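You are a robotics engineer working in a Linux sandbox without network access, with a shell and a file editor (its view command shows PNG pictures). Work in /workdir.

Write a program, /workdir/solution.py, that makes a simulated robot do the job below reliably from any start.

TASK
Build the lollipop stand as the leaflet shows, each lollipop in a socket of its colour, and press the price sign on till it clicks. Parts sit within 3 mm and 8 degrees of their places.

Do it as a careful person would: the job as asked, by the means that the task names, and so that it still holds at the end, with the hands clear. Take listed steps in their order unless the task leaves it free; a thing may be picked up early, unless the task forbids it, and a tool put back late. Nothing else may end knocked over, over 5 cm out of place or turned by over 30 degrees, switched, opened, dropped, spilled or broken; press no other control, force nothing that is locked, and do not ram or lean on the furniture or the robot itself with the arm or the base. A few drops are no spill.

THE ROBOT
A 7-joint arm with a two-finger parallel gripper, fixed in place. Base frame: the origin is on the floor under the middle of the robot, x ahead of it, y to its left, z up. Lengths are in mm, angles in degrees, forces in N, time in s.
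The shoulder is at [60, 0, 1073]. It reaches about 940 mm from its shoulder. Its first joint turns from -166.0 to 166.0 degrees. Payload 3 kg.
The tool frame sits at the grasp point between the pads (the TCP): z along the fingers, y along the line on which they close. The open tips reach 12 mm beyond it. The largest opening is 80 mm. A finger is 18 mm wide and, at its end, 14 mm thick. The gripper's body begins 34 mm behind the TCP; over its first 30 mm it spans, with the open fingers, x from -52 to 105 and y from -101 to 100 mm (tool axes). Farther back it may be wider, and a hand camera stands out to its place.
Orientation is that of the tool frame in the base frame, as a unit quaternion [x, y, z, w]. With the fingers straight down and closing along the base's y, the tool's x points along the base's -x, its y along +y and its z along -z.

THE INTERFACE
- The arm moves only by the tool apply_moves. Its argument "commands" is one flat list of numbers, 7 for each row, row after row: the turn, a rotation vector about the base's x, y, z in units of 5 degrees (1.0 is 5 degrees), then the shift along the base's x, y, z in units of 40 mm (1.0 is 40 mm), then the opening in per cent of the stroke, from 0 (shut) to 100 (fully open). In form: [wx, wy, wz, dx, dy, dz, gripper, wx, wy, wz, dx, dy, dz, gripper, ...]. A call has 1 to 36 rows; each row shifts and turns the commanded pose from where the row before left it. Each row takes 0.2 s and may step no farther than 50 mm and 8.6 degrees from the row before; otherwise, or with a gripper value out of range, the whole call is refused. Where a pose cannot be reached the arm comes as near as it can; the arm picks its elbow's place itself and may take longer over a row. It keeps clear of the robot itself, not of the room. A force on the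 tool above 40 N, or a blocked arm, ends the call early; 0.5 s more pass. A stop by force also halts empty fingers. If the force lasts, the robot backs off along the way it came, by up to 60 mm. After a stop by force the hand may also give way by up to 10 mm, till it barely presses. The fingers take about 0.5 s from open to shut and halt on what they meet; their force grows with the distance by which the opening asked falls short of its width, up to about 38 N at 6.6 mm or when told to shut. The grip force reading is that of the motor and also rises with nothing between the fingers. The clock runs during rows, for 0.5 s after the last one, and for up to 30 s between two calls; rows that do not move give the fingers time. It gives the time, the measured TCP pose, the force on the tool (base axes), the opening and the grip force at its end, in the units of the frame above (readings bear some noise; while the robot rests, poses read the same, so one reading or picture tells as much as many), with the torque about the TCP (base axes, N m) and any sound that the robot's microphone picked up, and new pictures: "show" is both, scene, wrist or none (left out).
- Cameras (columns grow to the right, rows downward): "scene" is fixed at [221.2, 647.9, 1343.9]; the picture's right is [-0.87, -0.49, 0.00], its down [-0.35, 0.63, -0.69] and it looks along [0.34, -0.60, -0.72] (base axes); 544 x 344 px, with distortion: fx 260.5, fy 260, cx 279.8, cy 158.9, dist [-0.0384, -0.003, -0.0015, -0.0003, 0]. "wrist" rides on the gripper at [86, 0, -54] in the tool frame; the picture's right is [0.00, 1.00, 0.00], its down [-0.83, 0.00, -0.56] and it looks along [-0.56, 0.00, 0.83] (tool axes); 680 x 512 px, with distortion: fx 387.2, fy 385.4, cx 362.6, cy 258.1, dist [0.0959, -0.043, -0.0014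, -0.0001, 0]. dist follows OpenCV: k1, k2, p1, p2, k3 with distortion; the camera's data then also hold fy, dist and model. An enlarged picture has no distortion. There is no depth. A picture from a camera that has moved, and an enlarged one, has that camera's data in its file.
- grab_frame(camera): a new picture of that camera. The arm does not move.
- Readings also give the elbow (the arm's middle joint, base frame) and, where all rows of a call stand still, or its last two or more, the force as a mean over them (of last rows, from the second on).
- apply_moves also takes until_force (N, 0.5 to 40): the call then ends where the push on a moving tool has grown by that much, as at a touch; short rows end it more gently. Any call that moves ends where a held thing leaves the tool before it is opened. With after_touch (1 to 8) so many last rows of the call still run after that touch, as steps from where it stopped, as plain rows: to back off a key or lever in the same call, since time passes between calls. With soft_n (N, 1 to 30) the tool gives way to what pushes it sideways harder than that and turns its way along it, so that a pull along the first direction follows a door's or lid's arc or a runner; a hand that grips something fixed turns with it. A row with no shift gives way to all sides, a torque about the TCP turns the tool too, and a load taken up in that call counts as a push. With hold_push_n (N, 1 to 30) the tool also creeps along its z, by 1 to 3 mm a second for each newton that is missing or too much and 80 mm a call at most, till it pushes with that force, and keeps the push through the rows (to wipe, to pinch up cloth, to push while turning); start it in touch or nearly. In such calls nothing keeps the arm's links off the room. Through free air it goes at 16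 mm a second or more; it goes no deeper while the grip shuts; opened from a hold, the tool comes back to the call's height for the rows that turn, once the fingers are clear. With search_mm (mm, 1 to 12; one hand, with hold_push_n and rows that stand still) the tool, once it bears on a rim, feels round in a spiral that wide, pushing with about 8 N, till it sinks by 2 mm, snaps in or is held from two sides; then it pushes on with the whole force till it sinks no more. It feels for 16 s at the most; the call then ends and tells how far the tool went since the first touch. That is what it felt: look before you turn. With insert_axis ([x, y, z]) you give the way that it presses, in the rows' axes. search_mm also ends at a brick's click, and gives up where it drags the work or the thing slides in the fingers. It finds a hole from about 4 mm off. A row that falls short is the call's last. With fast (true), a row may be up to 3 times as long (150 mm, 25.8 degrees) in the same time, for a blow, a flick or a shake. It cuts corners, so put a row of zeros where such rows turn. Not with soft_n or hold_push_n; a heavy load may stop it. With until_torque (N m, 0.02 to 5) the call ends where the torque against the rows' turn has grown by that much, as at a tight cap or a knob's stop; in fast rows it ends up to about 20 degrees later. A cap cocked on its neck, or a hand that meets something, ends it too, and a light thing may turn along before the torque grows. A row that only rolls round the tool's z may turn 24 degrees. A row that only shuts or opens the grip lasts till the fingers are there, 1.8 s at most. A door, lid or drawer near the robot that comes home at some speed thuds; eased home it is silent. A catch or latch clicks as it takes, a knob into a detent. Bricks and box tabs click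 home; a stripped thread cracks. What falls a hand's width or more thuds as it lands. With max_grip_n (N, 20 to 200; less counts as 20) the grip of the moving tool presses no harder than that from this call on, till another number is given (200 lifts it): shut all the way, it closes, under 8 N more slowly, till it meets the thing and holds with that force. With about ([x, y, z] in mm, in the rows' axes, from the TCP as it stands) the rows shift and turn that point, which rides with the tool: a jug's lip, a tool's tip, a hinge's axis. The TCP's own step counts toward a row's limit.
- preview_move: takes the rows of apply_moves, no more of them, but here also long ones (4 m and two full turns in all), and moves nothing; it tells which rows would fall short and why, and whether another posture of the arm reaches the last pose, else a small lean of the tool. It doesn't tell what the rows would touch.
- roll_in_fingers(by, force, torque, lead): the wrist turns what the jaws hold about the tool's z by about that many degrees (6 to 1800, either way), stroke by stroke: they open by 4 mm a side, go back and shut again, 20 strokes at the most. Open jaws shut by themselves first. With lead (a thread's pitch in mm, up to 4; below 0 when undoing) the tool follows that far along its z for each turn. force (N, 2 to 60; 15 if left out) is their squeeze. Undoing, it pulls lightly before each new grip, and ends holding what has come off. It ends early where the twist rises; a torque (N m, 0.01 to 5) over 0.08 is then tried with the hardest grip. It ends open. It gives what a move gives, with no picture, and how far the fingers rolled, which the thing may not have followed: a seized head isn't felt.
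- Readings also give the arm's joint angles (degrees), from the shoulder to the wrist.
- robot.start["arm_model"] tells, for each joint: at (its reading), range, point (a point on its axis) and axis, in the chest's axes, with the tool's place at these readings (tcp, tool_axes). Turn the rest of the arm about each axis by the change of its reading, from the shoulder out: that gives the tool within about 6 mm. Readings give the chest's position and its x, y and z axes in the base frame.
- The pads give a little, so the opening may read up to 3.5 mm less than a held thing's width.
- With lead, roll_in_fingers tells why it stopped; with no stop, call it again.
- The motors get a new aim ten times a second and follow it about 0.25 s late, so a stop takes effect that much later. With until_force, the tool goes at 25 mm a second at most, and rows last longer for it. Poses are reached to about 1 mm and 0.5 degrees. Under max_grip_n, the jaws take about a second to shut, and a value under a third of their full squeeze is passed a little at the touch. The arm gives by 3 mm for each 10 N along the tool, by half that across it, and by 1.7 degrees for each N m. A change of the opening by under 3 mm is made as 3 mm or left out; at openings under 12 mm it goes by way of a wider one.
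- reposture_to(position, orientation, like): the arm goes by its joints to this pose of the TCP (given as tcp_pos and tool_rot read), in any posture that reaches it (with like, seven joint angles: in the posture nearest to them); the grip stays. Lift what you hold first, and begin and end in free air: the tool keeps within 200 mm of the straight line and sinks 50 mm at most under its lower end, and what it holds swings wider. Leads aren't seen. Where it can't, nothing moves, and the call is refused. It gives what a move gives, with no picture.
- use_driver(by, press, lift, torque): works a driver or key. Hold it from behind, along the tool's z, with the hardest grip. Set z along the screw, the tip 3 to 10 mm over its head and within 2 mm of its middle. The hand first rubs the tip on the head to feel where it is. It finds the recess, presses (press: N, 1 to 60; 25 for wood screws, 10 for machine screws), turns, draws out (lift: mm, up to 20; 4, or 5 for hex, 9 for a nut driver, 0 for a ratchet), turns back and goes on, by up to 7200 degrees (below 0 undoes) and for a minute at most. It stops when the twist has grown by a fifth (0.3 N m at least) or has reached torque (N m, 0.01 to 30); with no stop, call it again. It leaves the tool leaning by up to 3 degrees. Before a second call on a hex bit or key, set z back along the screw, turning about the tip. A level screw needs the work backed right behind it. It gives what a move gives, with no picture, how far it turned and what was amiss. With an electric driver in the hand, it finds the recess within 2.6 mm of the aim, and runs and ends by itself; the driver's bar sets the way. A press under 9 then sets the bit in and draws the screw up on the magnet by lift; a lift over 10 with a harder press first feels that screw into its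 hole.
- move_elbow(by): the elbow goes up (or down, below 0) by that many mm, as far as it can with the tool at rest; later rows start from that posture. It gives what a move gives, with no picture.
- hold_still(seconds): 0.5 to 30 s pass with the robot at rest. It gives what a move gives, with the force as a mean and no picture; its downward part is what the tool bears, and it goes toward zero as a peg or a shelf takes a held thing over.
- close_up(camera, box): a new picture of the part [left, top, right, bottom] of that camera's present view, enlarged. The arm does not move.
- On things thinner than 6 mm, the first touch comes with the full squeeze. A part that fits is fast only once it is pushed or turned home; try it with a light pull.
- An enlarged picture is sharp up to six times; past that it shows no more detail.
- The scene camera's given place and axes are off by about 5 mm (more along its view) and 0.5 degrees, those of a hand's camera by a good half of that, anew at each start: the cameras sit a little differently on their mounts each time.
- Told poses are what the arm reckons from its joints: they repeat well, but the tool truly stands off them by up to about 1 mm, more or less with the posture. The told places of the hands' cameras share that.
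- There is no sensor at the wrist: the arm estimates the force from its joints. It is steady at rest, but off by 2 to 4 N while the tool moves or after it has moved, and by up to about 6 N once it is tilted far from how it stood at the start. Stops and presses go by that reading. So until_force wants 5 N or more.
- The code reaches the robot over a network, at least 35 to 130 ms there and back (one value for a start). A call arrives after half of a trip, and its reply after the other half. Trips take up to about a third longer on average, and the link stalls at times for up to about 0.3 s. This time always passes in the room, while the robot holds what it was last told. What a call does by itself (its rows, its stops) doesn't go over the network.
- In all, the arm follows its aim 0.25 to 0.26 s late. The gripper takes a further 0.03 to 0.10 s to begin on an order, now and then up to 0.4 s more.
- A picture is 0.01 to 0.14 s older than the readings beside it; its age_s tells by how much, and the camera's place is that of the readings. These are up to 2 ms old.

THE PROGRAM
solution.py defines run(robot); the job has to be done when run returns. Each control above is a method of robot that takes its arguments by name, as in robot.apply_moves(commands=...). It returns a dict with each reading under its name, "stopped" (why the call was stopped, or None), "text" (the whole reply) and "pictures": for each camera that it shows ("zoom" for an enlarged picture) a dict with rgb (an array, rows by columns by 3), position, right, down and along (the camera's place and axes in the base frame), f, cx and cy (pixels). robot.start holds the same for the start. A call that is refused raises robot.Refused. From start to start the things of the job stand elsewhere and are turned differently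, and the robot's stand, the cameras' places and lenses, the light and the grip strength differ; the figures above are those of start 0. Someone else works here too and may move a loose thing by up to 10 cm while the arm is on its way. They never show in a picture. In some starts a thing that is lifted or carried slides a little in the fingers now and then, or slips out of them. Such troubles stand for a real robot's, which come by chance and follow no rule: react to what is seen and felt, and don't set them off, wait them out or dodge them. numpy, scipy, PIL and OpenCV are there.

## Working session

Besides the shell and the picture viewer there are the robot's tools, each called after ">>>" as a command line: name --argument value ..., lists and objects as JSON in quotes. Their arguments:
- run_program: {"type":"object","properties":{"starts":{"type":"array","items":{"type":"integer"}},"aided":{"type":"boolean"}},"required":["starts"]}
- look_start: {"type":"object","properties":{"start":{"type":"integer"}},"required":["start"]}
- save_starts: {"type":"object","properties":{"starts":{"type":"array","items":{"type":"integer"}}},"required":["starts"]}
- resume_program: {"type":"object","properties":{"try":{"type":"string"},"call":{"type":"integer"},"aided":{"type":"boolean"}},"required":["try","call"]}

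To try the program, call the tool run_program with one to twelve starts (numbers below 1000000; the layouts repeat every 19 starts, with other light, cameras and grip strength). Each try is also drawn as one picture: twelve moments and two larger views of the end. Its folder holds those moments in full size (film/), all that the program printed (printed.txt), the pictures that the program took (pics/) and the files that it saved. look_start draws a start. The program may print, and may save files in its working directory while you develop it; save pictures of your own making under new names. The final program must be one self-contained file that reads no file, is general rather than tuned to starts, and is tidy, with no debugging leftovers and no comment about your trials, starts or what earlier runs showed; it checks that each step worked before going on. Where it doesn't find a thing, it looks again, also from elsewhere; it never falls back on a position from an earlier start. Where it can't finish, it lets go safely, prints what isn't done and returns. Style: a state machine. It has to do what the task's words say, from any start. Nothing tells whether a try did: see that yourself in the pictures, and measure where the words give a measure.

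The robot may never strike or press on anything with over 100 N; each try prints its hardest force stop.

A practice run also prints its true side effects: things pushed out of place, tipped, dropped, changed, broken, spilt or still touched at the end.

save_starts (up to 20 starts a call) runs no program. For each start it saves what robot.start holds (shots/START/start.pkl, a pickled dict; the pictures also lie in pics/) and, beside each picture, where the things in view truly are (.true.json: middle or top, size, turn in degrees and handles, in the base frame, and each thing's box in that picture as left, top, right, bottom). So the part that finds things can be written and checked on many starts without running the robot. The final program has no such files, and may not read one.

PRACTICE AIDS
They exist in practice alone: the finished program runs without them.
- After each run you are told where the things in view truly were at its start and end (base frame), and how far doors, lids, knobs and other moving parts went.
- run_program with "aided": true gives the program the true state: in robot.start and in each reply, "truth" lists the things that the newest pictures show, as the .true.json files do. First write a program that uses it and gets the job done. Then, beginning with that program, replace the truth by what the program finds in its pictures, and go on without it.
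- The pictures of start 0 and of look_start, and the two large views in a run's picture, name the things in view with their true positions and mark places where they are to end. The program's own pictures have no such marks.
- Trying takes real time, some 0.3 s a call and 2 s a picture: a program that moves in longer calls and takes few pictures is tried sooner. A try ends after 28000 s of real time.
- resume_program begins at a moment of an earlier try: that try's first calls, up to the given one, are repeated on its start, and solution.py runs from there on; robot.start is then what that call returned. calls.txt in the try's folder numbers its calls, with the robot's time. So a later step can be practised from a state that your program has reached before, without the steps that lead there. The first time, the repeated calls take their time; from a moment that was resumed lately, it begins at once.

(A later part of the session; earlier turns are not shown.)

View /workdir/tmp/v.png

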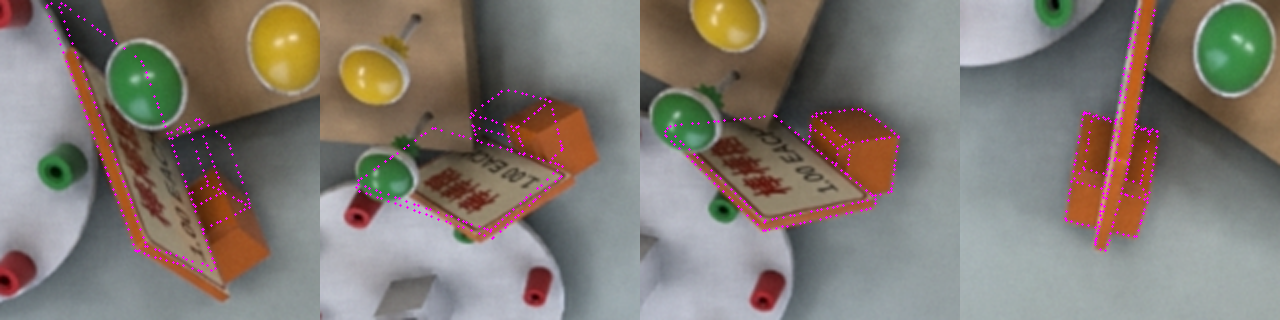

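```bash
cd /workdir && ls && cat build.sh && wc -l src/*.py && cat src/10_geometry.py src/20_shapes.py
```

```text
at.py
build.sh
built.py
debug.py
dev.py
ed.py
exp1.py
fault.py
geo.py
kin0.py
lg.py
lib0.py
m1.py
m2.py
m3.py
m4.py
mont.py
pics
pk.py
rp.py
runs
shots
solution.py
src
src_v4
src_v5
start0
t1.py
t10.py
t11.py
t12.py
t13.py
t14.py
t15.py
t16.py
t17.py
t2.py
t20.py
t3.py
t4.py
t5.py
t6.py
t7.py
t8.py
t9.py
tmp
#!/bin/sh
cd /workdir && cat src/[0-9]*.py > built.py && cat built.py debug.py > solution.py
   86 src/10_geometry.py
  166 src/20_shapes.py
  215 src/30_vision.py
  207 src/40_kinds.py
  367 src/45_scene.py
  400 src/50_plan.py
  101 src/55_arm.py
  446 src/60_job.py
 1988 total
"""Builds the lollipop stand: wheels, lollipops, spacer and price sign on the foot's pole.

Lengths are in mm and angles in degrees. A pose is a 4x4 matrix, in the base frame unless
its name or comment says otherwise. Things are found by fitting the edges of their shapes
to pictures of the wrist camera; `Job` at the end of the file is the state machine.
"""
import copy
import itertools
from collections import Counter, namedtuple
from dataclasses import dataclass
from enum import Enum
from functools import lru_cache, partial

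import cv2
import numpy as np
from numpy.linalg import inv, norm
from scipy.ndimage import gaussian_filter1d
from scipy.spatial import ConvexHull, cKDTree
from scipy.spatial.transform import Rotation

# ---------------------------------------------------------------------------- geometry

UP = np.array([0.0, 0.0, 1.0])


def unit(vectors):
    return vectors / (norm(vectors, axis=-1, keepdims=True) + 1e-12)


def frame(rotation, position):
    pose = np.eye(4)
    pose[:3, :3], pose[:3, 3] = rotation, position
    return pose


def shift(x=0.0, y=0.0, z=0.0):
    return frame(np.eye(3), (x, y, z))


def turn(axis, angle):
    return frame(Rotation.from_euler(axis, angle, degrees=True).as_matrix(), 0)


def twist(six):
    """The pose given by a shift (first three) and a rotation vector (last three)."""
    return frame(Rotation.from_rotvec(np.radians(six[3:])).as_matrix(), six[:3])


def apply(pose, points):
    return np.asarray(points, float) @ pose[:3, :3].T + pose[:3, 3]


def heading(vectors):
    return np.degrees(np.arctan2(vectors[..., 1], vectors[..., 0]))


def level(angle):
    """The level unit vector with that heading."""
    return turn("z", angle)[:3, 0]


def wrap(angle, period=360.0):
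    return (angle + period / 2) % period - period / 2


def lean(pose):
    """The angle between a pose's z axis and the vertical."""
    return np.degrees(np.arccos(np.clip(pose[2, 2], -1, 1)))


def upright(pose):
    return shift(*pose[:3, 3]) @ turn("z", heading(pose[:, 0]))


def distance(a, b):
    return norm(a[:3, 3] - b[:3, 3])


def rotation_between(a, b):
    """The rotation vector, in base axes, that turns pose a into pose b."""
    return Rotation.from_matrix(b[:3, :3] @ a[:3, :3].T).as_rotvec(degrees=True)


def close(a, b, length, angle):
    return distance(a, b) < length and norm(rotation_between(a, b)) < angle


# ---------------------------------------------------------------------------- shapes

# Hue, tolerance of the hue, least and greatest saturation.
COLOURS = {
    "red": (-3, 16, 0.42, 2.0),
    "green": (125, 36, 0.27, 2.0),
    "yellow": (49, 14, 0.52, 2.0),
    "blue": (219, 13, 0.44, 2.0),
    "orange": (21, 9, 0.62, 2.0),
    "wood": (30, 9, 0.20, 0.70),
    "warm wood": (29, 8, 0.34, 0.70),
    "white": (0, 200, -1.0, 0.30),
}
ANY = "any"  # A piece whose edges are sought by contrast alone.
BULK = "bulk"  # A piece that hides and blocks, but whose edges aren't sought.


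def box(x, y, z):
    return np.array(list(itertools.product(x, y, z)), float)


def lathe(profile, sides=24):
    """Corners of the body that a list of (radius, height) sweeps round z."""
    angles = (np.arange(sides) + 0.5) * 2 * np.pi / sides
    return np.array([(r * np.cos(a), r * np.sin(a), z) for r, z in profile for a in angles])


def square(profile):
    """Corners of the square column with a list of (half width, height)."""
    return lathe([(half * np.sqrt(2), z) for half, z in profile], 4)


class Shape:
    """A rigid thing made of convex pieces, each given as (corners, colour)."""

    def __init__(self, pieces):
        self.pieces = pieces
        self.hulls = []
        samples = []
        for index, (corners, colour) in enumerate(pieces):
            hull = ConvexHull(corners)
            middle = corners.mean(0)
            planes = np.unique(hull.equations.round(5), axis=0)
            self.hulls.append((planes, middle, norm(corners - middle, axis=1).max()))
            code = list(COLOURS).index(colour) if colour in COLOURS else -1 - (colour == BULK)
            samples += [np.r_[row, index, code] for row in self._edge_samples(hull)]
        samples = np.array(samples)
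        self.points, self.tangents, self.face_a, self.face_b = np.split(samples[:, :12], 4, 1)
        self.spacing = samples[:, 12]
        self.piece, self.colour = samples[:, 13:].astype(int).T
        self.rank = np.arange(len(samples)) * 0.618034 % 1
        self.middle = (self.points.min(0) + self.points.max(0)) / 2
        self.radius = norm(self.points - self.middle, axis=1).max()
        self.cloud = self.points[np.unique(self.points // 7, axis=0, return_index=True)[1]]

    @staticmethod
    def _edge_samples(hull):
        """Points about 1 mm apart on a hull's edges, with direction, faces and spacing."""
        normals = hull.equations[:, :3]
        for face, neighbours in enumerate(hull.neighbors):
            for opposite, other in enumerate(neighbours):
                if other > face and normals[face] @ normals[other] < 0.9995:
                    a, b = hull.points[np.delete(hull.simplices[face], opposite)]
                    length = norm(b - a)
                    count = int(np.ceil(length))
                    rest = np.r_[(b - a) / length, normals[face], normals[other], length / count]
                    for i in range(count):
                        yield np.r_[a + (b - a) * (i + 0.5) / count, rest]

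    def edges_seen_from(self, eye):
        """Indices of the samples on outlines and creases, and the colour inside each."""
        sight = eye - self.points
        front_a = (self.face_a * sight).sum(1) > 0
        front_b = (self.face_b * sight).sum(1) > 0
        outline = front_a != front_b
        crease = front_a & front_b & ((self.face_a * self.face_b).sum(1) < 0.9)
        chosen = np.flatnonzero((outline | crease) & (self.colour > -2))
        return chosen, np.where(outline[chosen], self.colour[chosen], -1)

    def hides(self, points, eye, margin, owners=None):
        """Which points the shape, grown by the margin, hides from the eye (own frame)."""
        hidden = np.zeros(len(points), bool)
        sight = eye - points
        rays = unit(sight)
        for index, (planes, middle, radius) in enumerate(self.hulls):
            near = ~hidden & (norm(np.cross(rays, middle - eye), axis=1) < radius + margin)
            if owners is not None:
                near &= owners != index
            if not near.any():
                continue
            room = margin - planes[:, 3] - points[near] @ planes[:, :3].T
            pace = sight[near] @ planes[:, :3].T + 1e-9
            enters = np.where(pace < 0, room / pace, 0).max(1)
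            leaves = np.where(pace > 0, room / pace, 1).min(1)
            hidden[near] = np.maximum(enters, 0) < np.minimum(leaves, 1)
        return hidden


SOCKET_FLOOR, SOCKET_TOP, HUB_TOP = 5.0, 25.0, 35.0  # Above a wheel's underside.
POLE_TOP = 205.0
LARGE_SEAT = 21.5  # Heights of the parts' undersides on the stand, above the table.
SPACER_SEAT = LARGE_SEAT + HUB_TOP
SMALL_SEAT = SPACER_SEAT + 45
SIGN_SEAT = 186.0
SIGN_HEIGHT = 86.2
BALL_RADIUS = 12.5
STICK = 75.5  # From a lollipop's tip to the middle of its ball, which is its origin.
BALL_IN_BLOCK = 81.5
BLOCK_TOP = 24.0
HOLES = list(itertools.product((-51.5, 0, 51.5), (-87, -29, 29, 87)))
LARGE_SOCKETS = [(colour, turn("z", 45 * i) @ shift(72))
                 for i, colour in enumerate(["red", "green"] * 4)]
SMALL_SOCKETS = [("yellow", turn("z", 90 * i) @ shift(38)) for i in range(4)]
SIGN_LYING = shift(-15, 0, 21.9) @ turn("z", 90) @ turn("x", 103.2)  # Plate towards +x.
SIGN_ON_EDGE = shift(-11, 0, 11.8) @ turn("y", 47.6)


def foot_shape(pole):
    disc = lathe([(62, 0), (62, 10), (58, 12), (40, 16), (10, LARGE_SEAT)], 48)
    return Shape([(disc, "blue"), (square([(7, 20), (7, POLE_TOP - 4), (4.8, POLE_TOP)]), pole)])


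def wheel_shape(radius, sockets):
    disc, hub = lathe([(radius, 0), (radius, 5)], 32), square([(14, 5), (14, HUB_TOP)])
    socket = lathe([(7.5, SOCKET_FLOOR), (6.5, SOCKET_TOP)])
    return Shape([(disc, BULK), (hub, ANY)]
                 + [(apply(place, socket), colour) for colour, place in sockets])


def lollipop_shape(top, rest):
    """`top` and `rest` tell how the edges of the ball's upper half and all others are sought."""
    arc = np.linspace(0.21, 1.45, 9)
    dome = lathe(zip(BALL_RADIUS * np.cos(arc), BALL_RADIUS * np.sin(arc)))
    return Shape([
        (dome, top),
        (dome * [1, 1, -1], rest),
        (lathe([(13, -2.6), (13, 2.6)]), BULK),  # The wrapper's band and frill.
        (lathe([(3, -11), (7.5, -24)], 12), BULK),
        (lathe([(2, -24), (2, 1.2 - STICK), (1, -STICK)], 16), rest),
    ])


def tip_shape():
    """The rounded end of a lollipop's stick, in the lollipop's frame."""
    arc = np.linspace(0, 1.2, 4)
    end = [(2, 7 - STICK), *zip(2 * np.cos(arc), 2 - 2 * np.sin(arc) - STICK)]
    return Shape([(lathe(end, 16), "white"), (lathe([(2.3, 6 - STICK), (2.3, 9 - STICK)]), BULK)])


def sign_shape():
    """Origin under the cap, z up the sign, x along its plate."""
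    return Shape([(square([(16, 0), (16, 28), (12, 31.7)]), "orange"),
                  (box((-44.9, 44.9), (-2.4, 2.4), (31.7, SIGN_HEIGHT)), ANY)])


@lru_cache(maxsize=64)
def fingers(width):
    """Both fingers at an opening, in the tool frame."""
    across, along = (-8.8, 8.8), (-5.73, 9.39)
    beam = np.vstack([box(across, (7.8, 14.25), along[:1]), box((-10.5, 10.5), (22, 36), (-36,))])
    finger = [(box(across, (0, 9.43), along), ANY), (box(across, (9.43, 14.25), along), ANY),
              (beam, BULK)]
    return Shape([((corners + [0, width / 2, 0]) * [1, side, 1], colour)
                  for corners, colour in finger for side in (1, -1)])
```

```bash
cd /workdir && cat src/30_vision.py src/40_kinds.py
```

```text
# ---------------------------------------------------------------------------- vision

Fit = namedtuple("Fit", "pose score seen")  # score: share of the seen edges that matched
NO_FIT = Fit(None, 0.0, 0)
# One row per edge sample: where it is, the direction in which the picture measures it, the
# noise of that, the length of a step along it, and the result of View.edges_along.
Evidence = namedtuple("Evidence", "points across noise step places quality")
STEPS = np.arange(-24, 25)
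TRIALS = np.vstack([np.zeros(6), np.random.default_rng(0).normal(size=(2000, 6))])


def camera_pose(picture):
    axes = np.column_stack([picture["right"], picture["down"], picture["along"]])
    return frame(Rotation.from_matrix(axes).as_matrix(), picture["position"])


NOMINAL_MOUNT = twist(np.array([86.55, 0.37, -54.5, -26.78, -26.78, 87.09]))


def colour_shares(rgb):
    """How much each pixel is of each of the COLOURS, from 0 to 1."""
    hsv = cv2.cvtColor(rgb / 255, cv2.COLOR_RGB2HSV)
    hue, saturation, value = hsv[..., :1], hsv[..., 1:2], hsv[..., 2:]
    middle, tolerance, least, most = np.float32(list(COLOURS.values())).T
    inside = np.minimum((tolerance - np.abs(wrap(hue - middle))) / 4,
                        np.minimum(saturation - least, most - saturation) / 0.12)
    return np.clip(np.minimum(inside, (value - 0.05) / 0.04) + 0.5, 0, 1)


class View:
    """A picture of the wrist camera, with the camera's pose and what hides its sight."""

    def __init__(self, picture, pose, blockers=()):
        self.rgb = np.float32(picture["rgb"])
        self.pose = pose
        self.blockers = list(blockers)
        self.focal = np.array([picture["f"], picture.get("fy", picture["f"])])
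        self.centre = np.array([picture["cx"], picture["cy"]])
        self.distortion = np.array(picture.get("dist", np.zeros(5)), float)
        self.size = np.array(self.rgb.shape[1::-1])

    def project(self, points):
        """Pixels of points, and the pixels per mm there."""
        local = apply(inv(self.pose), np.atleast_2d(points))
        depth = np.maximum(local[:, 2], 1)
        x, y = np.clip(local[:, :2].T / depth, -1.3, 1.3)
        k1, k2, p1, p2, k3 = self.distortion
        r2 = x * x + y * y
        radial = 1 + r2 * (k1 + r2 * (k2 + r2 * k3))
        bent = np.column_stack([x * radial + 2 * p1 * x * y + p2 * (r2 + 2 * x * x),
                                y * radial + 2 * p2 * x * y + p1 * (r2 + 2 * y * y)])
        return bent * self.focal + self.centre, self.focal[0] / depth

    def shows(self, pixels, border=4):
        return ((pixels > border) & (pixels < self.size - 1 - border)).all(1)

    def box_round(self, point, zoom):
        """The box of pixels for an enlarged picture of a point."""
        half = self.size / zoom / 2
        middle = np.clip(self.project(point)[0][0], half, self.size - half)
        return (*middle - half, *middle + half)

    def rays(self, pixels):
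        bent = (np.reshape(pixels, (-1, 1, 2)) - self.centre) / self.focal
        flat = cv2.undistortPoints(bent, np.eye(3), self.distortion)[:, 0]
        return np.column_stack([flat, np.ones(len(flat))]) @ self.pose[:3, :3].T

    def at_height(self, pixels, height):
        rays = self.rays(pixels)
        drop = (self.pose[2, 3] - height) / np.maximum(-rays[:, 2:], 1e-3)
        return self.pose[:3, 3] + rays * drop

    def hidden(self, points, blockers=()):
        hidden = np.zeros(len(points), bool)
        for shape, pose in self.blockers + list(blockers):
            own = inv(pose)
            eye, local = apply(own, self.pose[:3, 3]), apply(own, points)
            miss = norm(np.cross(unit(local - eye), shape.middle - eye), axis=1)
            near = np.flatnonzero(~hidden & (miss < shape.radius + 1))
            if len(near):
                hidden[near] = shape.hides(local[near], eye, 0.8)
        return hidden

    def patches(self, colour):
        """The outlines of the picture's patches of a colour, in pixels."""
        if not hasattr(self, "shares"):
            self.shares = colour_shares(cv2.GaussianBlur(self.rgb, (0, 0), 0.7))
        mask = np.uint8(self.shares[..., list(COLOURS).index(colour)] > 0.5)
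        outlines = cv2.findContours(mask, cv2.RETR_EXTERNAL, cv2.CHAIN_APPROX_SIMPLE)[0]
        return [np.float64(cv2.convexHull(o)[:, 0]) for o in outlines if cv2.contourArea(o) > 8]

    def spots(self, colour, height, least, most):
        """Middles, at a height, of the patches whose width in mm lies within the limits."""
        found = []
        for outline in self.patches(colour):
            moments = cv2.moments(np.float32(outline))
            pixel = np.array([moments["m10"], moments["m01"]]) / moments["m00"]
            point = self.at_height(pixel, height)[0]
            width = (2 * np.sqrt(moments["m00"] / np.pi) + 1) / self.project(point)[1][0]
            if least < width < most:
                found.append(point)
        return np.reshape(found, (-1, 3))

    def visible_edges(self, shape, pose, blockers):
        """The shape's edge samples that the picture should show, about 3 pixels apart."""
        eye = apply(inv(pose), self.pose[:3, 3])
        chosen, colours = shape.edges_seen_from(eye)
        points = apply(pose, shape.points[chosen])
        pixels, scale = self.project(points)
        slant = norm(np.cross(unit(shape.points[chosen] - eye), shape.tangents[chosen]), axis=1)
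        keep = self.shows(pixels) & (shape.rank[chosen] < shape.spacing[chosen] * scale * slant / 3)
        keep[keep] = ~shape.hides(shape.points[chosen[keep]], eye, -0.1, shape.piece[chosen[keep]])
        if blockers is not None:
            keep[keep] = ~self.hidden(points[keep], blockers)
        return chosen[keep], colours[keep]

    def edges_along(self, pixels, normals, colours, step):
        """For each step along each normal: the exact place of an edge there, in steps,
        and its quality from 0 (no edge, or not of that colour) to 1."""
        line = pixels[:, None] + step * STEPS[:, None] * normals[:, None]
        aside = normals[:, None, ::-1] * [1.2, -1.2]
        profile = sum(cv2.remap(self.rgb, np.float32(line + k * aside), None, cv2.INTER_LINEAR,
                                borderMode=cv2.BORDER_REPLICATE) for k in (-2, -1, 0, 1, 2)) / 5
        blur = max(0.7, 1 / step)
        change = norm(gaussian_filter1d(profile, blur, axis=1, order=1), axis=2) * blur * 2.5
        contrast = change / (gaussian_filter1d(profile.mean(2), 3, axis=1) + 20)
        before, after = np.roll(change, 1, 1), np.roll(change, -1, 1)
        side = int(np.ceil(2.5 / step))
        peak = (change >= before) & (change > after) & (np.abs(STEPS) <= STEPS[-1] - side)
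        grain = np.clip(2.5 * np.median(contrast), 0.015, 0.06)
        quality = peak * (0.7 * contrast ** 2 / (contrast ** 2 + grain ** 2)
                          + 0.3 * np.minimum(contrast / 0.15, 1))
        tinted = np.flatnonzero(colours >= 0)
        if len(tinted):
            share = colour_shares(profile[tinted])[np.arange(len(tinted)), :, colours[tinted]]
            border = np.roll(share, side, 1) - np.roll(share, -side, 1)
            quality[tinted] *= np.clip(1.5 * border, 0.25, 1)
        return STEPS + peak * (before - after) / (2 * (before - 2 * change + after) - 1e-9), quality

    def compare(self, shape, pose, edges, reach):
        """The picture's edges up to about twice `reach` mm to either side of the shape's."""
        chosen, colours = edges
        points = apply(pose, shape.points[chosen])
        tangents = shape.tangents[chosen] @ pose[:3, :3].T
        outward = (shape.face_a[chosen] + shape.face_b[chosen]) @ pose[:3, :3].T
        across = unit(np.cross(points - self.pose[:3, 3], tangents))
        across *= np.where((across * outward).sum(1) < 0, -1, 1)[:, None]
        pixels = self.project(points)[0]
        normals = unit(self.project(points + 0.1 * tangents)[0] - pixels)[:, ::-1] * [1, -1]
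        scale = ((self.project(points + 0.1 * across)[0] - pixels) * normals).sum(1) * 10
        normals, scale = normals * np.sign(scale)[:, None], np.abs(scale) + 1e-6
        step = max(0.5, reach * scale.mean() / 10)
        places, quality = self.edges_along(pixels, normals, colours, step)
        return Evidence(points, across, np.hypot(0.2, 1 / scale), step / scale, places, quality)


def vote(evidence, slopes, trials):
    """The trial offset that lays the most edge samples on edges of the picture."""
    smeared = np.max([np.roll(evidence.quality, k, 1) * (1 - 0.05 * k * k) for k in range(-3, 4)], 0)
    columns = np.clip(np.rint(trials @ (slopes.T / evidence.step)), STEPS[0], STEPS[-1]) - STEPS[0]
    support = smeared[np.arange(len(slopes)), columns.astype(int)].mean(1)
    return trials[np.argmax(support - 0.002 * np.square(TRIALS).sum(1))]


def nearest_edges(evidence, reach):
    """Each sample's gap in mm to its likeliest edge, and that edge's quality."""
    gaps = evidence.places * evidence.step[:, None]
    width = np.maximum(reach, 1.5 * evidence.noise)[:, None]
    best = np.argmax(evidence.quality * np.exp(-0.5 * (gaps / width) ** 2), 1)
    rows = np.arange(len(best))
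    return gaps[rows, best], evidence.quality[rows, best]


def align(shape, guess, views, spread, blockers=(), pivot=None):
    """Fits a shape to the views: coarsely by votes, then finely by least squares.

    `spread` is how far the guess may be off along and about the axes of the pivot, which
    by default are the base's axes at the shape's origin.
    """
    pivot = shift(*guess[:3, 3]) if pivot is None else pivot
    spread = np.array(spread, float)
    lever = shape.radius + norm(apply(guess, shape.middle) - pivot[:3, 3])
    widest = np.hypot(spread[:3].max(), 0.7 * lever * np.radians(spread[3:].max()))
    pose, offset = guess, np.zeros(6)
    for stage, share in enumerate((1, 0.45, 0.25, 0.15, 0.1, 0.05, 0, 0)):
        reach = max(share * widest, 0.3)
        if stage in (0, 1, 2, 5):
            seen = [(view, view.visible_edges(shape, pose, blockers)) for view in views]
            seen = [(view, edges) for view, edges in seen if len(edges[0]) > 5]
        if not seen:
            return NO_FIT
        found = zip(*(view.compare(shape, pose, edges, reach) for view, edges in seen))
        evidence = Evidence(*map(np.concatenate, found))
        arms = np.cross(evidence.points - apply(pivot, offset[:3]), evidence.across)
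        slopes = np.hstack([evidence.across @ pivot[:3, :3], np.radians(arms @ pivot[:3, :3])])
        if stage < 2:
            offset += vote(evidence, slopes, TRIALS * spread * share)
        else:
            gaps, quality = nearest_edges(evidence, reach)
            noise = evidence.noise
            weights = quality / noise ** 2 / (1 + (gaps / np.maximum(reach, noise)) ** 2) ** 2
            offset += np.linalg.solve(np.diag(spread ** -2) + slopes.T * weights @ slopes,
                                      slopes.T @ (weights * gaps) - offset / spread ** 2)
        pose = pivot @ twist(offset) @ inv(pivot) @ guess
    return Fit(pose, np.mean(quality * np.exp(-0.5 * (gaps / noise) ** 2)), len(gaps))


def best_of(fits):
    return max(fits, key=lambda fit: fit.score, default=NO_FIT)


def likeliest(fits):
    return sorted((fit for fit in fits if fit.seen > 25), key=lambda fit: -fit.score)[:6]


# ---------------------------------------------------------------------------- the kit

def hand(direction, tilt):
    """Fingers down, then tilted towards a heading; the camera is on the side behind."""
    return turn("z", direction) @ turn("y", 180 - tilt)


def foot_guesses(view, table):
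    return [shift(x, y, table) for x, y, _ in view.spots("blue", table + 12, 100, 150)]


def block_guesses(view, table):
    guesses = []
    for outline in view.patches("wood") + view.patches("warm wood"):
        corners = view.at_height(outline, table + BLOCK_TOP)[:, :2]
        (x, y), (width, length), angle = cv2.minAreaRect(np.float32(corners))
        if 110 < min(width, length) < 190 and 170 < max(width, length) < 270:
            guesses.append(shift(x, y, table) @ turn("z", angle + 90 * (width > length)))
    return guesses


def wheel_guesses(sockets, view, height):
    """Poses that put two neighbouring sockets on spots, and most of the others too."""
    spots = {colour: view.spots(colour, height + 17, 8, 28)[:, :2] for colour, _ in sockets}
    (first, first_place), (second, second_place) = sockets[:2]
    side = (second_place - first_place)[:2, 3]
    rated = []
    for a, b in itertools.product(spots[first], spots[second]):
        if abs(norm(b - a) - norm(side)) < 9:
            pose = shift(*a, height) @ turn("z", heading(b - a) - heading(side)) @ inv(first_place)
            misses = [norm(spots[c] - (pose @ place)[:2, 3], axis=1).min() for c, place in sockets]
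            rated.append((np.minimum(misses, 20).mean(), pose))
    return [pose for miss, pose in sorted(rated, key=lambda r: r[0])[:3] if miss < 14]


def overturned_wheel_guesses(radius, view, table):
    """Poses where the view, redrawn from straight above, shows a light disc with a dark hole."""
    def plan(half):
        return np.mgrid[-half:half + 1:2, -half:half + 1:2, :1].T[0]

    top = table + HUB_TOP
    points = view.at_height(view.size * (0.5, 0.4), top) + plan(400)
    pixels = view.project(points.reshape(-1, 3))[0].reshape(*points.shape[:2], 2)
    above = cv2.remap(view.rgb.min(2), np.float32(pixels), None, cv2.INTER_LINEAR)
    radii = norm(plan(radius + 8), axis=2)
    disc = np.float32(radii < radius) - 2 * np.float32(radii < 8)
    column, row = cv2.minMaxLoc(cv2.matchTemplate(above, disc, cv2.TM_CCOEFF_NORMED))[3]
    middle = points[row + len(disc) // 2, column + len(disc) // 2]
    return [shift(*middle) @ turn("z", yaw) @ turn("x", 180) for yaw in range(0, 90, 15)]


def spacer_guesses(view, table):
    spots = view.spots("blue", table + 20, 24, 66)
    standing = [turn("z", yaw) for yaw in (0, 30, 60)]
    lying = [turn("z", yaw) @ shift(-22.5, 0, 14) @ turn("y", 90) for yaw in range(0, 180, 30)]
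    return [shift(x, y, table) @ rest for x, y, _ in spots for rest in standing + lying]


def sign_guesses(view, table):
    spots = view.spots("orange", table + 20, 22, 62)
    standing = [turn("z", yaw) for yaw in range(0, 180, 20)]
    lying = [turn("z", yaw) @ rest for yaw in range(0, 360, 24) for rest in (SIGN_LYING, SIGN_ON_EDGE)]
    return [shift(x, y, table) @ rest for x, y, _ in spots for rest in standing + lying]


def lying_lollipop_guesses(colour, view, height):
    return [shift(x, y, height + 13) @ turn("z", yaw) @ turn("y", 81.5)
            for x, y, _ in view.spots(colour, height + 13, 14, 38) for yaw in range(0, 360, 20)]


def wheel_grasps(sockets, tilts, skews):
    """By a socket, with the fingers pointing at the hub."""
    return [place @ shift(z=22.5) @ hand(180 + skew, tilt)
            for _, place in sockets for tilt in tilts for skew in skews]


def top_grasps(height, tilts, step, back=0):
    return [shift(z=height) @ hand(direction, tilt) @ shift(z=-back)
            for tilt in tilts for direction in range(0, 360, step)]


def sign_grasps(tilts, out, rolls=(0,)):
    """By the sides of the cap, from either face; unrolled, the camera is away from the plate."""
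    return [turn("z", face) @ shift(0, out, 18) @ hand(-90, tilt) @ turn("z", roll)
            for face in (0, 180) for tilt in tilts for roll in rolls]


@dataclass(eq=False)
class Kind:
    """What things of one kind look like, and how they are handled."""

    name: str
    shape: Shape
    outline: Shape  # Only the edges that can be told from afar.
    guesses: object  # Gives the poses worth trying, for a view and a support's height.
    widths: tuple = None  # The least and the greatest opening of fingers that hold it.
    opening: int = 0  # That of fingers on their way to it.
    grasps: list = None  # Tool poses in its frame, in tiers of falling preference: to mount it,
    lifts: list = None  # and to move it about on the table.
    turns: list = None  # The turns that leave it the same.
    flavour: str = None  # A lollipop's colour.
    righted: object = None  # An overturned wheel's kind once it is turned over.
    hang: object = np.array  # Gives the grasp that a grasp becomes as the thing is lifted.


QUARTERS = [turn("z", angle) for angle in range(0, 360, 90)]


def wheel_kind(name, radius, sockets, tilts):
    shape = wheel_shape(radius, sockets)
    grasps = [wheel_grasps(sockets, tilts, (0,)), wheel_grasps(sockets, tilts, (-25, 25))]
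    lifts = grasps + [wheel_grasps(sockets, (-10, -35, -52), (155, 180, 205))]
    return Kind(name, shape, shape, partial(wheel_guesses, sockets), (9, 18), 34, grasps, lifts,
                QUARTERS)


def overturned_kind(wheel, radius, sockets):
    """A wheel that stands on its hub. It is taken by the rim between two sockets, from aslant
    above, and comes to hang in line with the fingers."""
    def by_the_rim(angle, roll, inward, height, tilt):
        return turn("z", angle) @ shift(radius - inward, 0, height) @ hand(180, tilt) @ turn("z", roll)

    def hang(grasp):
        return by_the_rim(heading(grasp[:, 3]), 90 * np.sign(grasp[2, 1]), 0, 2.5, 90)

    (disc, _), *others = wheel.shape.pieces
    shape = Shape([(disc, ANY), (square([(7.5, -0.3), (7.5, 0.5)]), ANY), *others])
    grasps = [by_the_rim((i + 0.5) * 360 / len(sockets), roll, 14, -1, 150)
              for i in range(len(sockets)) for roll in (-90, 90)]
    return Kind("overturned " + wheel.name, shape, shape, partial(overturned_wheel_guesses, radius),
                (2, 45), 56, lifts=[grasps], righted=wheel, hang=hang)


def lollipop_kind(colour):
    grasps = [top_grasps(0, tilts, 15) for tilts in ((0,), (12,), (-12, 24))]
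    grasps.append(top_grasps(0, (36, 46, 56), 15, back=8))
    lifts = [top_grasps(0, (-82, -62, 62, 82), 15, back=4)]
    return Kind(colour + " lollipop", lollipop_shape(ANY, ANY), lollipop_shape(colour, BULK),
                partial(lying_lollipop_guesses, colour), (18, 29), 36, grasps, lifts,
                [turn("z", angle) for angle in range(0, 360, 15)], colour)


def spacer_kind():
    shape = Shape([(square([(14, 0), (14, 45)]), "blue")])
    tiers = [(46, (0,)), (44, (-15, 15)), (42, (-30, 30)), (40, (-42, 42)), (38, (-55, 55))]
    grasps = [top_grasps(height, tilts, 90) for height, tilts in tiers]
    lifts = grasps + [top_grasps(22, (-90, -70, 70, 90), 90, back=6)]
    return Kind("spacer", shape, shape, spacer_guesses, (23, 32), 46, grasps, lifts, QUARTERS)


def sign_kind():
    shape = sign_shape()
    by_the_top = top_grasps(SIGN_HEIGHT - 5, (0, 15), 180)
    by_a_corner = [turn("z", face) @ shift(-37, 0, SIGN_HEIGHT - 8) @ hand(0, 35) @ turn("z", roll)
                   for face in (0, 180) for roll in (0, 180)]
    grasps = [sign_grasps((72,), 5), sign_grasps((62,), 4) + sign_grasps((80,), 9),
              by_the_top + by_a_corner]
    tiers = [(103,), (88, 118), (73, 133), (58, 145, 155)]
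    lifts = [sign_grasps(tilts, 6, (0, 180)) for tilts in tiers] + grasps[2:]
    return Kind("price sign", shape, shape, sign_guesses, (2, 36), 50, grasps, lifts, QUARTERS)


def block_kind():
    shape = Shape([(box((-72, 72), (-108, 108), (0, BLOCK_TOP)), "wood")])
    return Kind("block", shape, shape, block_guesses)


FOOT = Kind("foot", foot_shape(ANY), foot_shape(BULK), foot_guesses, (9, 18), 36,
            lifts=[top_grasps(POLE_TOP - 18, (tilt,), 90) for tilt in (0, 12, 24)])
BLOCK = block_kind()
LARGE_WHEEL = wheel_kind("large wheel", 82, LARGE_SOCKETS, (12, 22, 30))
SMALL_WHEEL = wheel_kind("small wheel", 48, SMALL_SOCKETS, (33,))
OVERTURNED = {LARGE_WHEEL: overturned_kind(LARGE_WHEEL, 82, LARGE_SOCKETS),
              SMALL_WHEEL: overturned_kind(SMALL_WHEEL, 48, SMALL_SOCKETS)}
SPACER = spacer_kind()
SIGN = sign_kind()
LOLLIPOPS = {colour: lollipop_kind(colour) for colour in ("red", "green", "yellow")}
TIP = tip_shape()
KINDS = [FOOT, BLOCK, *LOLLIPOPS.values(), LARGE_WHEEL, SMALL_WHEEL, SPACER, SIGN]


class Slot:
    """A part's place on its host. The part goes in by `depth`; `slide` is the most of that
    which it is left to go by itself because the hand can't follow."""

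    def __init__(self, kind, host, seat, depth, slide=0):
        self.kind, self.host, self.seat, self.depth, self.slide = kind, host, seat, depth, slide


def on_pole(kind, height, slide=0):
    return [Slot(kind, FOOT, shift(z=height), POLE_TOP - height, slide)]


def in_sockets(wheel, sockets):
    return [Slot(LOLLIPOPS[colour], wheel, place @ shift(z=SOCKET_FLOOR + STICK),
                 SOCKET_TOP - SOCKET_FLOOR) for colour, place in sockets]


LEAFLET = [
    on_pole(LARGE_WHEEL, LARGE_SEAT),
    in_sockets(LARGE_WHEEL, LARGE_SOCKETS),
    on_pole(SPACER, SPACER_SEAT, slide=90),
    on_pole(SMALL_WHEEL, SMALL_SEAT),
    in_sockets(SMALL_WHEEL, SMALL_SOCKETS),
    on_pole(SIGN, SIGN_SEAT, slide=12),
]
```

```bash
cd /workdir && cat src/45_scene.py
```

```text
# ---------------------------------------------------------------------------- the scene

FOUND = 0.55  # The least score of a fit that is believed,
THERE = 0.42  # of one that confirms a thing where it was expected,
SURE = 0.66  # and of one that needs no second opinion.
TILTS = [twist(np.r_[0, 0, 0, tilt * level(angle)])
         for tilt, step in ((0, 360), (14, 60), (32, 30)) for angle in range(0, 360, step)]
SHOULDER = np.array([60.0, 0.0, 0.0])  # On the floor under the shoulder.


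def flat(slide, spin):
    """The spread of a thing that may have slid and spun on its support."""
    return (slide, slide, 0.7, 0.2, 0.2, spin)


def free(slide, spin):
    """The spread of a thing that lies anyhow."""
    return (slide, slide, slide, spin, spin, spin)


def bearing(point):
    return heading(point - SHOULDER)


def span(points):
    return norm((points - SHOULDER)[..., :2], axis=-1)


class Thing:
    def __init__(self, kind, pose, slot=None, askew=False):
        self.kind, self.pose = kind, pose
        self.slot = slot  # The slot of the stand that it fills.
        self.askew = askew  # Whether it has fallen on other things.
        self.moves = 0  # How often it was moved about on the table.

    @property
    def middle(self):
        return apply(self.pose, self.kind.shape.middle)

    @property
    def cloud(self):
        return apply(self.pose, self.kind.shape.cloud)


def triangulate(first, second):
    """The places of the corner features that two views share."""
    sift = cv2.SIFT_create(3000, contrastThreshold=0.012)
    (keys_a, marks_a), (keys_b, marks_b) = (
        sift.detectAndCompute(np.uint8(view.rgb.mean(2)), None) for view in (first, second))
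    pairs = cv2.BFMatcher().knnMatch(marks_a, marks_b, 2) if min(len(keys_a), len(keys_b)) > 2 else []
    matches = [best for best, next_best in pairs if best.distance < 0.85 * next_best.distance]
    if not matches:
        return np.zeros((0, 3))
    rays_a = unit(first.rays([keys_a[match.queryIdx].pt for match in matches]))
    rays_b = unit(second.rays([keys_b[match.trainIdx].pt for match in matches]))
    baseline = (second.pose - first.pose)[:3, 3]
    normals = np.cross(rays_a, rays_b)
    ranges = (np.cross(baseline, rays_b) * normals).sum(1) / (np.square(normals).sum(1) + 1e-12)
    sound = (np.abs(unit(normals) @ baseline) < 3) & (ranges > 200)
    return (first.pose[:3, 3] + ranges[:, None] * rays_a)[sound]


def board_through(points, table):
    """A grid of points over the steep board that most of the points lie on, if there is one."""
    if len(points) < 40:
        return None
    triples = points[np.random.default_rng(0).integers(len(points), size=(500, 3))]
    normals = unit(np.cross(triples[:, 1] - triples[:, 0], triples[:, 2] - triples[:, 0]))
    steep = norm(normals[:, :2], axis=1) > 0.7
    on_plane = (np.abs((points - triples[:, :1]) @ normals[..., None])[..., 0] < 4) & steep[:, None]
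    points = points[on_plane[on_plane.sum(1).argmax()]]
    if len(points) < 40:
        return None
    middle = points.mean(0)
    normal = np.linalg.svd(points - middle, full_matrices=False)[2][2]
    across = unit(np.cross(UP, normal))
    slope = unit(UP - normal * normal[2])
    sideways = np.sort((points - middle) @ across)
    sideways = max(np.split(sideways, np.flatnonzero(np.diff(sideways) > 90) + 1), key=len)
    columns = np.arange(sideways[0] - 45, sideways[-1] + 45, 12)
    rows = np.arange(table - middle[2], points[:, 2].max() + 30 - middle[2], 10) / slope[2]
    return (middle + columns[:, None, None] * across + rows[:, None] * slope).reshape(-1, 3)


class Scene:
    """What is known of the table and the things on it."""

    def __init__(self):
        self.table = None
        self.things = []
        self.clutter = np.zeros((0, 3))  # Points on the leaflet and on whatever else stands near.
        self.stand_in_doubt = True
        self.last_loss = None  # Where the thing that was lost last had been.
        self.ground = None  # The sides of a polygon that is known to lie on the table.

    def one(self, kind):
        return next((thing for thing in self.things if thing.kind is kind), None)

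    def loose(self, kind):
        return [thing for thing in self.things if thing.kind is kind and not thing.slot]

    def stand(self):
        return [thing for thing in self.things if thing.kind is FOOT or thing.slot]

    def seat(self, slot):
        return self.one(slot.host).pose @ slot.seat

    def open_slots(self):
        """The unfilled slots of the leaflet's first unfinished step."""
        filled = [thing.slot for thing in self.things]
        steps = ([slot for slot in step if slot not in filled] for step in LEAFLET)
        return next(filter(None, steps), [])

    def twin(self):
        twin = copy.copy(self)
        twin.things = [copy.copy(thing) for thing in self.things]
        return twin

    def foresee(self, kind):
        """A copy of the scene as it will be when it is a kind's turn."""
        future = self.twin()
        while (slot := future.open_slots()[0]).kind is not kind:
            if not future.loose(slot.kind):
                future.things.append(Thing(slot.kind, None))
            thing = future.loose(slot.kind)[0]
            thing.slot, thing.pose = slot, future.seat(slot)
        return future

    def move(self, thing, pose):
        """Gives a thing a new pose; what it bears goes along."""
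        motion = pose @ inv(thing.pose)
        riders = [t for t in self.things if t.slot and t.slot.host is thing.kind]
        if thing.kind is BLOCK:
            riders = [t for kind in LOLLIPOPS.values() for t in self.loose(kind) if lean(t.pose) < 20]
        for rider in riders:
            self.move(rider, motion @ rider.pose)
        thing.pose = pose

    def blockers(self, *apart):
        return [(thing.kind.shape, thing.pose) for thing in self.things if thing not in apart]

    def obstacles(self, *apart):
        return np.vstack([self.clutter] + [t.cloud for t in self.things if t not in apart])

    def measure_table(self, views):
        """The table's height, from the one at which the views agree on the foot's disc."""
        fits = [align(FOOT.outline, shift(x, y, height), views, (8, 8, 14, 0.1, 0.1, 0.1))
                for height in range(500, 1000, 25) for view in views
                for x, y, _ in view.spots("blue", height + 12, 118, 132)]
        fit = best_of([fit for fit in fits if fit.seen > 80])
        if fit.score > FOUND:
            self.table = fit.pose[2, 3]

    def search(self, kind, views, height, apart=()):
        """The best fit of a kind of thing that rests at a height anywhere in the views."""
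        shape = kind.shape if kind.flavour else kind.outline
        blockers = self.blockers(*apart)
        fits = []
        for view in views:
            for guess in kind.guesses(view, height):
                if span(guess[:3, 3]) < 1100:
                    fits.append(align(shape, guess, [view], flat(5, 10), blockers))
        return best_of(align(shape, fit.pose, views, flat(2, 3), blockers) for fit in likeliest(fits))

    def search_askew(self, kind, views):
        """The best fit of a kind of thing that lies on others or leans on them."""
        blockers, fits = self.blockers(), []
        for rise in (10, 40, 100):
            rough = self.search(kind, views, self.table + rise)
            for tilt in TILTS if rough.seen else []:
                pivot = shift(*apply(rough.pose, kind.shape.middle))
                guess = pivot @ tilt @ inv(pivot) @ rough.pose
                fits.append(align(kind.shape, guess, views, free(5, 6), blockers, pivot))
        fits = [align(kind.shape, fit.pose, views, free(2, 3), blockers) for fit in likeliest(fits)]
        return best_of(fit for fit in likeliest(fits)
                       if apply(fit.pose, kind.shape.cloud)[:, 2].min() > self.table - 5)

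    def missing(self):
        """The kinds of which fewer are known than the job needs."""
        needed = [FOOT, BLOCK] + [slot.kind for step in LEAFLET for slot in step]
        count = Counter(needed) - Counter(t.kind.righted or t.kind for t in self.things)
        return [kind for kind in KINDS if count[kind]]

    def needs_search(self):
        """A fallen part may cover what is missing, so it is taken away first if it is due."""
        due = [slot.kind for slot in self.open_slots()]
        covers = [t for t in self.things if t.kind.righted or t.askew and t.kind in due]
        return self.missing() and not covers

    def lose(self, thing):
        self.things.remove(thing)
        self.last_loss = np.append(thing.middle[:2], self.table)

    def add(self, thing):
        if all(distance(thing.pose, other.pose) > 15 for other in self.things):
            self.things.append(thing)
            self.clutter = self.clutter[cKDTree(thing.cloud).query(self.clutter)[0] > 15]

    def find(self, kind, views):
        """Adds what the views show of a kind, as it was laid out; tells whether one is known."""
        if kind.flavour:
            self.find_in_block(kind, views)
        elif kind in self.missing() and (fit := self.search(kind, views, self.table)).score > FOUND:
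            self.add(Thing(kind, fit.pose))
        return self.one(kind) is not None

    def find_lost(self, kind, views):
        """Adds what the views show of a missing kind, wherever and however it has come to rest."""
        self.find_on_stand(kind, views)
        if kind.flavour:
            self.find_in_block(kind, views)
        looks = [kind, OVERTURNED[kind]] if kind in OVERTURNED else [kind]
        best, found = FOUND, None
        for askew, look in itertools.product((False, True), looks):
            if kind not in self.missing() or askew and (best > SURE or kind in (FOOT, BLOCK)):
                break
            fit = self.search_askew(look, views) if askew else self.search(look, views, self.table)
            merit = fit.score - askew * (SURE - FOUND)
            if merit > best:
                best, found = merit, Thing(look, fit.pose, askew=askew)
        if found:
            self.add(found)

    def find_on_stand(self, kind, views):
        """A part that was lost on its way in may have dropped into its slot."""
        for slot, spin in itertools.product(self.open_slots(), QUARTERS[:2]):
            if slot.kind is kind and kind in self.missing():
                thing = Thing(kind, self.seat(slot) @ spin, slot)
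                if self.seated(thing, views, SURE):
                    self.things.append(thing)

    def find_in_block(self, kind, views):
        block = self.one(BLOCK)
        for view in views if block else []:
            for x, y, _ in view.spots(kind.flavour, self.table + BALL_IN_BLOCK + 3, 13, 38):
                guess = shift(x, y, self.table + BALL_IN_BLOCK)
                in_block = (np.abs((inv(block.pose) @ guess)[:2, 3]) < (68, 104)).all()
                if in_block and all(distance(guess, thing.pose) > 20 for thing in self.things):
                    fit = align(kind.outline, guess, views, flat(4, 0.1), self.blockers())
                    if fit.score > FOUND:
                        self.add(Thing(kind, fit.pose))

    def free_hole(self, lollipop):
        """A slot for a lollipop in the block's empty hole that has the most room."""
        slots = [Slot(lollipop.kind, BLOCK, shift(x, y, BALL_IN_BLOCK), 18) for x, y in HOLES]
        points = self.obstacles(lollipop, self.one(BLOCK))
        return max(slots, key=lambda slot: norm(points - self.seat(slot)[:3, 3], axis=1).min())

    def anchor(self):
        """The part by which the stand is followed."""
        wheel = self.one(LARGE_WHEEL)
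        return wheel if wheel and wheel.slot else self.one(FOOT)

    def relocate(self, thing, pose):
        """Takes a new pose from a picture. A stand or block that was moved moves as a whole."""
        motion = pose @ inv(thing.pose)
        if close(thing.pose, pose, 6, 5):
            thing.pose = upright(pose) if thing.kind is FOOT else pose
        elif thing is self.anchor():
            self.move(self.one(FOOT), motion @ self.one(FOOT).pose)
        else:
            self.move(thing, pose)

    def fit(self, thing, views, spread, shape=None):
        shape = shape or (thing.kind.outline if lean(thing.pose) < 20 else thing.kind.shape)
        spread = free(spread[0], spread[5]) if thing.askew else spread
        return align(shape, thing.pose, views, spread, self.blockers(thing))

    def refit(self, thing, views, spread, shape=None):
        """Fits a thing anew near its known pose; tells whether it is there."""
        fit = self.fit(thing, views, spread, shape)
        if fit.score > THERE and fit.seen > 15:
            self.relocate(thing, fit.pose)
        return fit.score > THERE and fit.seen > 15

    def find_again(self, thing, views):
        """Looks all over the views for a thing that was moved."""
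        apart = self.stand() if thing is self.anchor() else [thing]
        fit = self.search(thing.kind, views, self.table + LARGE_SEAT * bool(thing.slot), apart=apart)
        if fit.score > FOUND:
            self.relocate(thing, fit.pose)
        return fit.score > FOUND

    def refresh(self, view, *apart):
        """Brings what a view shows up to date; tells whether all was about where it had been."""
        calm = True
        for thing in sorted(self.things, key=lambda t: t.kind is not BLOCK):
            if thing in apart or thing in self.stand() and thing is not self.anchor():
                continue
            middle, before = thing.middle[None], thing.pose
            if not view.shows(view.project(middle)[0], 20)[0] or norm(middle - view.pose[:3, 3]) > 560:
                continue
            fit = self.fit(thing, [view], flat(3.5, 2.5))
            if fit.seen < 0.45 * len(view.visible_edges(thing.kind.outline, thing.pose, None)[0]) or fit.seen < 16:
                continue
            if fit.score > THERE:
                self.relocate(thing, fit.pose)
            elif thing is self.anchor():
                self.stand_in_doubt, calm = True, False
            elif thing.kind.flavour or not self.find_again(thing, [view]):
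                self.lose(thing)
                calm = False
            calm &= close(before, thing.pose, 10, 8)
        return calm

    def settle_stand(self, views):
        """Takes the table's height and the pole's turn from close views of the bare foot."""
        foot = self.one(FOOT)
        if self.anchor() is foot:
            disc = align(FOOT.outline, foot.pose, views[::2], (3, 3, 4, 0.02, 0.02, 0.02), self.blockers(foot))
            if disc.score < FOUND:
                return False
            place = shift(*disc.pose[:3, 3])
            pole = best_of(align(FOOT.shape, place @ turn("z", yaw), views[1::2], (1.5, 1.5, 1, 0.05, 0.05, 8))
                           for yaw in range(0, 90, 10))
            if pole.score < 0.5:
                return False
            pose = align(FOOT.shape, place @ turn("z", heading(pole.pose[:, 0])), views,
                         (1, 1, 1, 0.02, 0.02, 1), self.blockers(foot)).pose
            for thing in self.things:
                thing.pose = shift(z=pose[2, 3] - self.table) @ thing.pose
            foot.pose, self.table = pose, pose[2, 3]
        self.stand_in_doubt = False
        return True

    def seated(self, thing, views, least=THERE):
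        """Whether the views show a part in its slot. Lollipops lean a little in theirs."""
        seat = frame(thing.pose[:3, :3], self.seat(thing.slot)[:3, 3])
        spread = (3.5, 3.5, 1, 0.1, 0.1, 0.1) if thing.kind.flavour else (1.5, 1.5, 2, 0.2, 0.2, 2)
        fit = align(thing.kind.outline, seat, views, spread, self.blockers(thing))
        if fit.score < least or fit.seen < 15 or distance(fit.pose, seat) > 8:
            return False
        thing.pose = fit.pose
        return True

    def find_clutter(self, pairs):
        """Maps the leaflet and other things that rise from the table; tells whether the
        leaflet was among them."""
        points = np.vstack([triangulate(*pair) for pair in pairs])
        points = points[np.abs(points[:, 2] - self.table - 215) < 200]
        points = points[cKDTree(self.obstacles()).query(points)[0] > 30]
        near = norm(points[:, :2] - self.one(FOOT).pose[:2, 3], axis=1) < 650
        board = board_through(points[near], self.table)
        if board is None:
            return False
        crowded = cKDTree(points).query_ball_point(points, 30, return_length=True) > 4
        self.clutter = np.vstack([board, points[crowded]])
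        return True

    def mark_ground(self):
        """The table reaches at least as far as the things on it."""
        points = self.obstacles()
        self.ground = ConvexHull(points[points[:, 2] < self.table + 8, :2]).equations

    def inset(self, points):
        """How far points lie inside the known part of the table."""
        return -(points[:, :2] @ self.ground[:, :2].T + self.ground[:, 2]).max(1)

    def grid(self, inset):
        """Points on the known part of the table, that far inside it."""
        points = np.mgrid[-900:1000:12, -900:900:12, 0:1].reshape(3, -1).T + self.table * UP
        return points[self.inset(points) > inset]

    def gaps(self, points, *apart):
        """The points' distances from the nearest thing, as seen from above."""
        return cKDTree(self.obstacles(*apart)[:, :2]).query(points[..., :2])[0]
```

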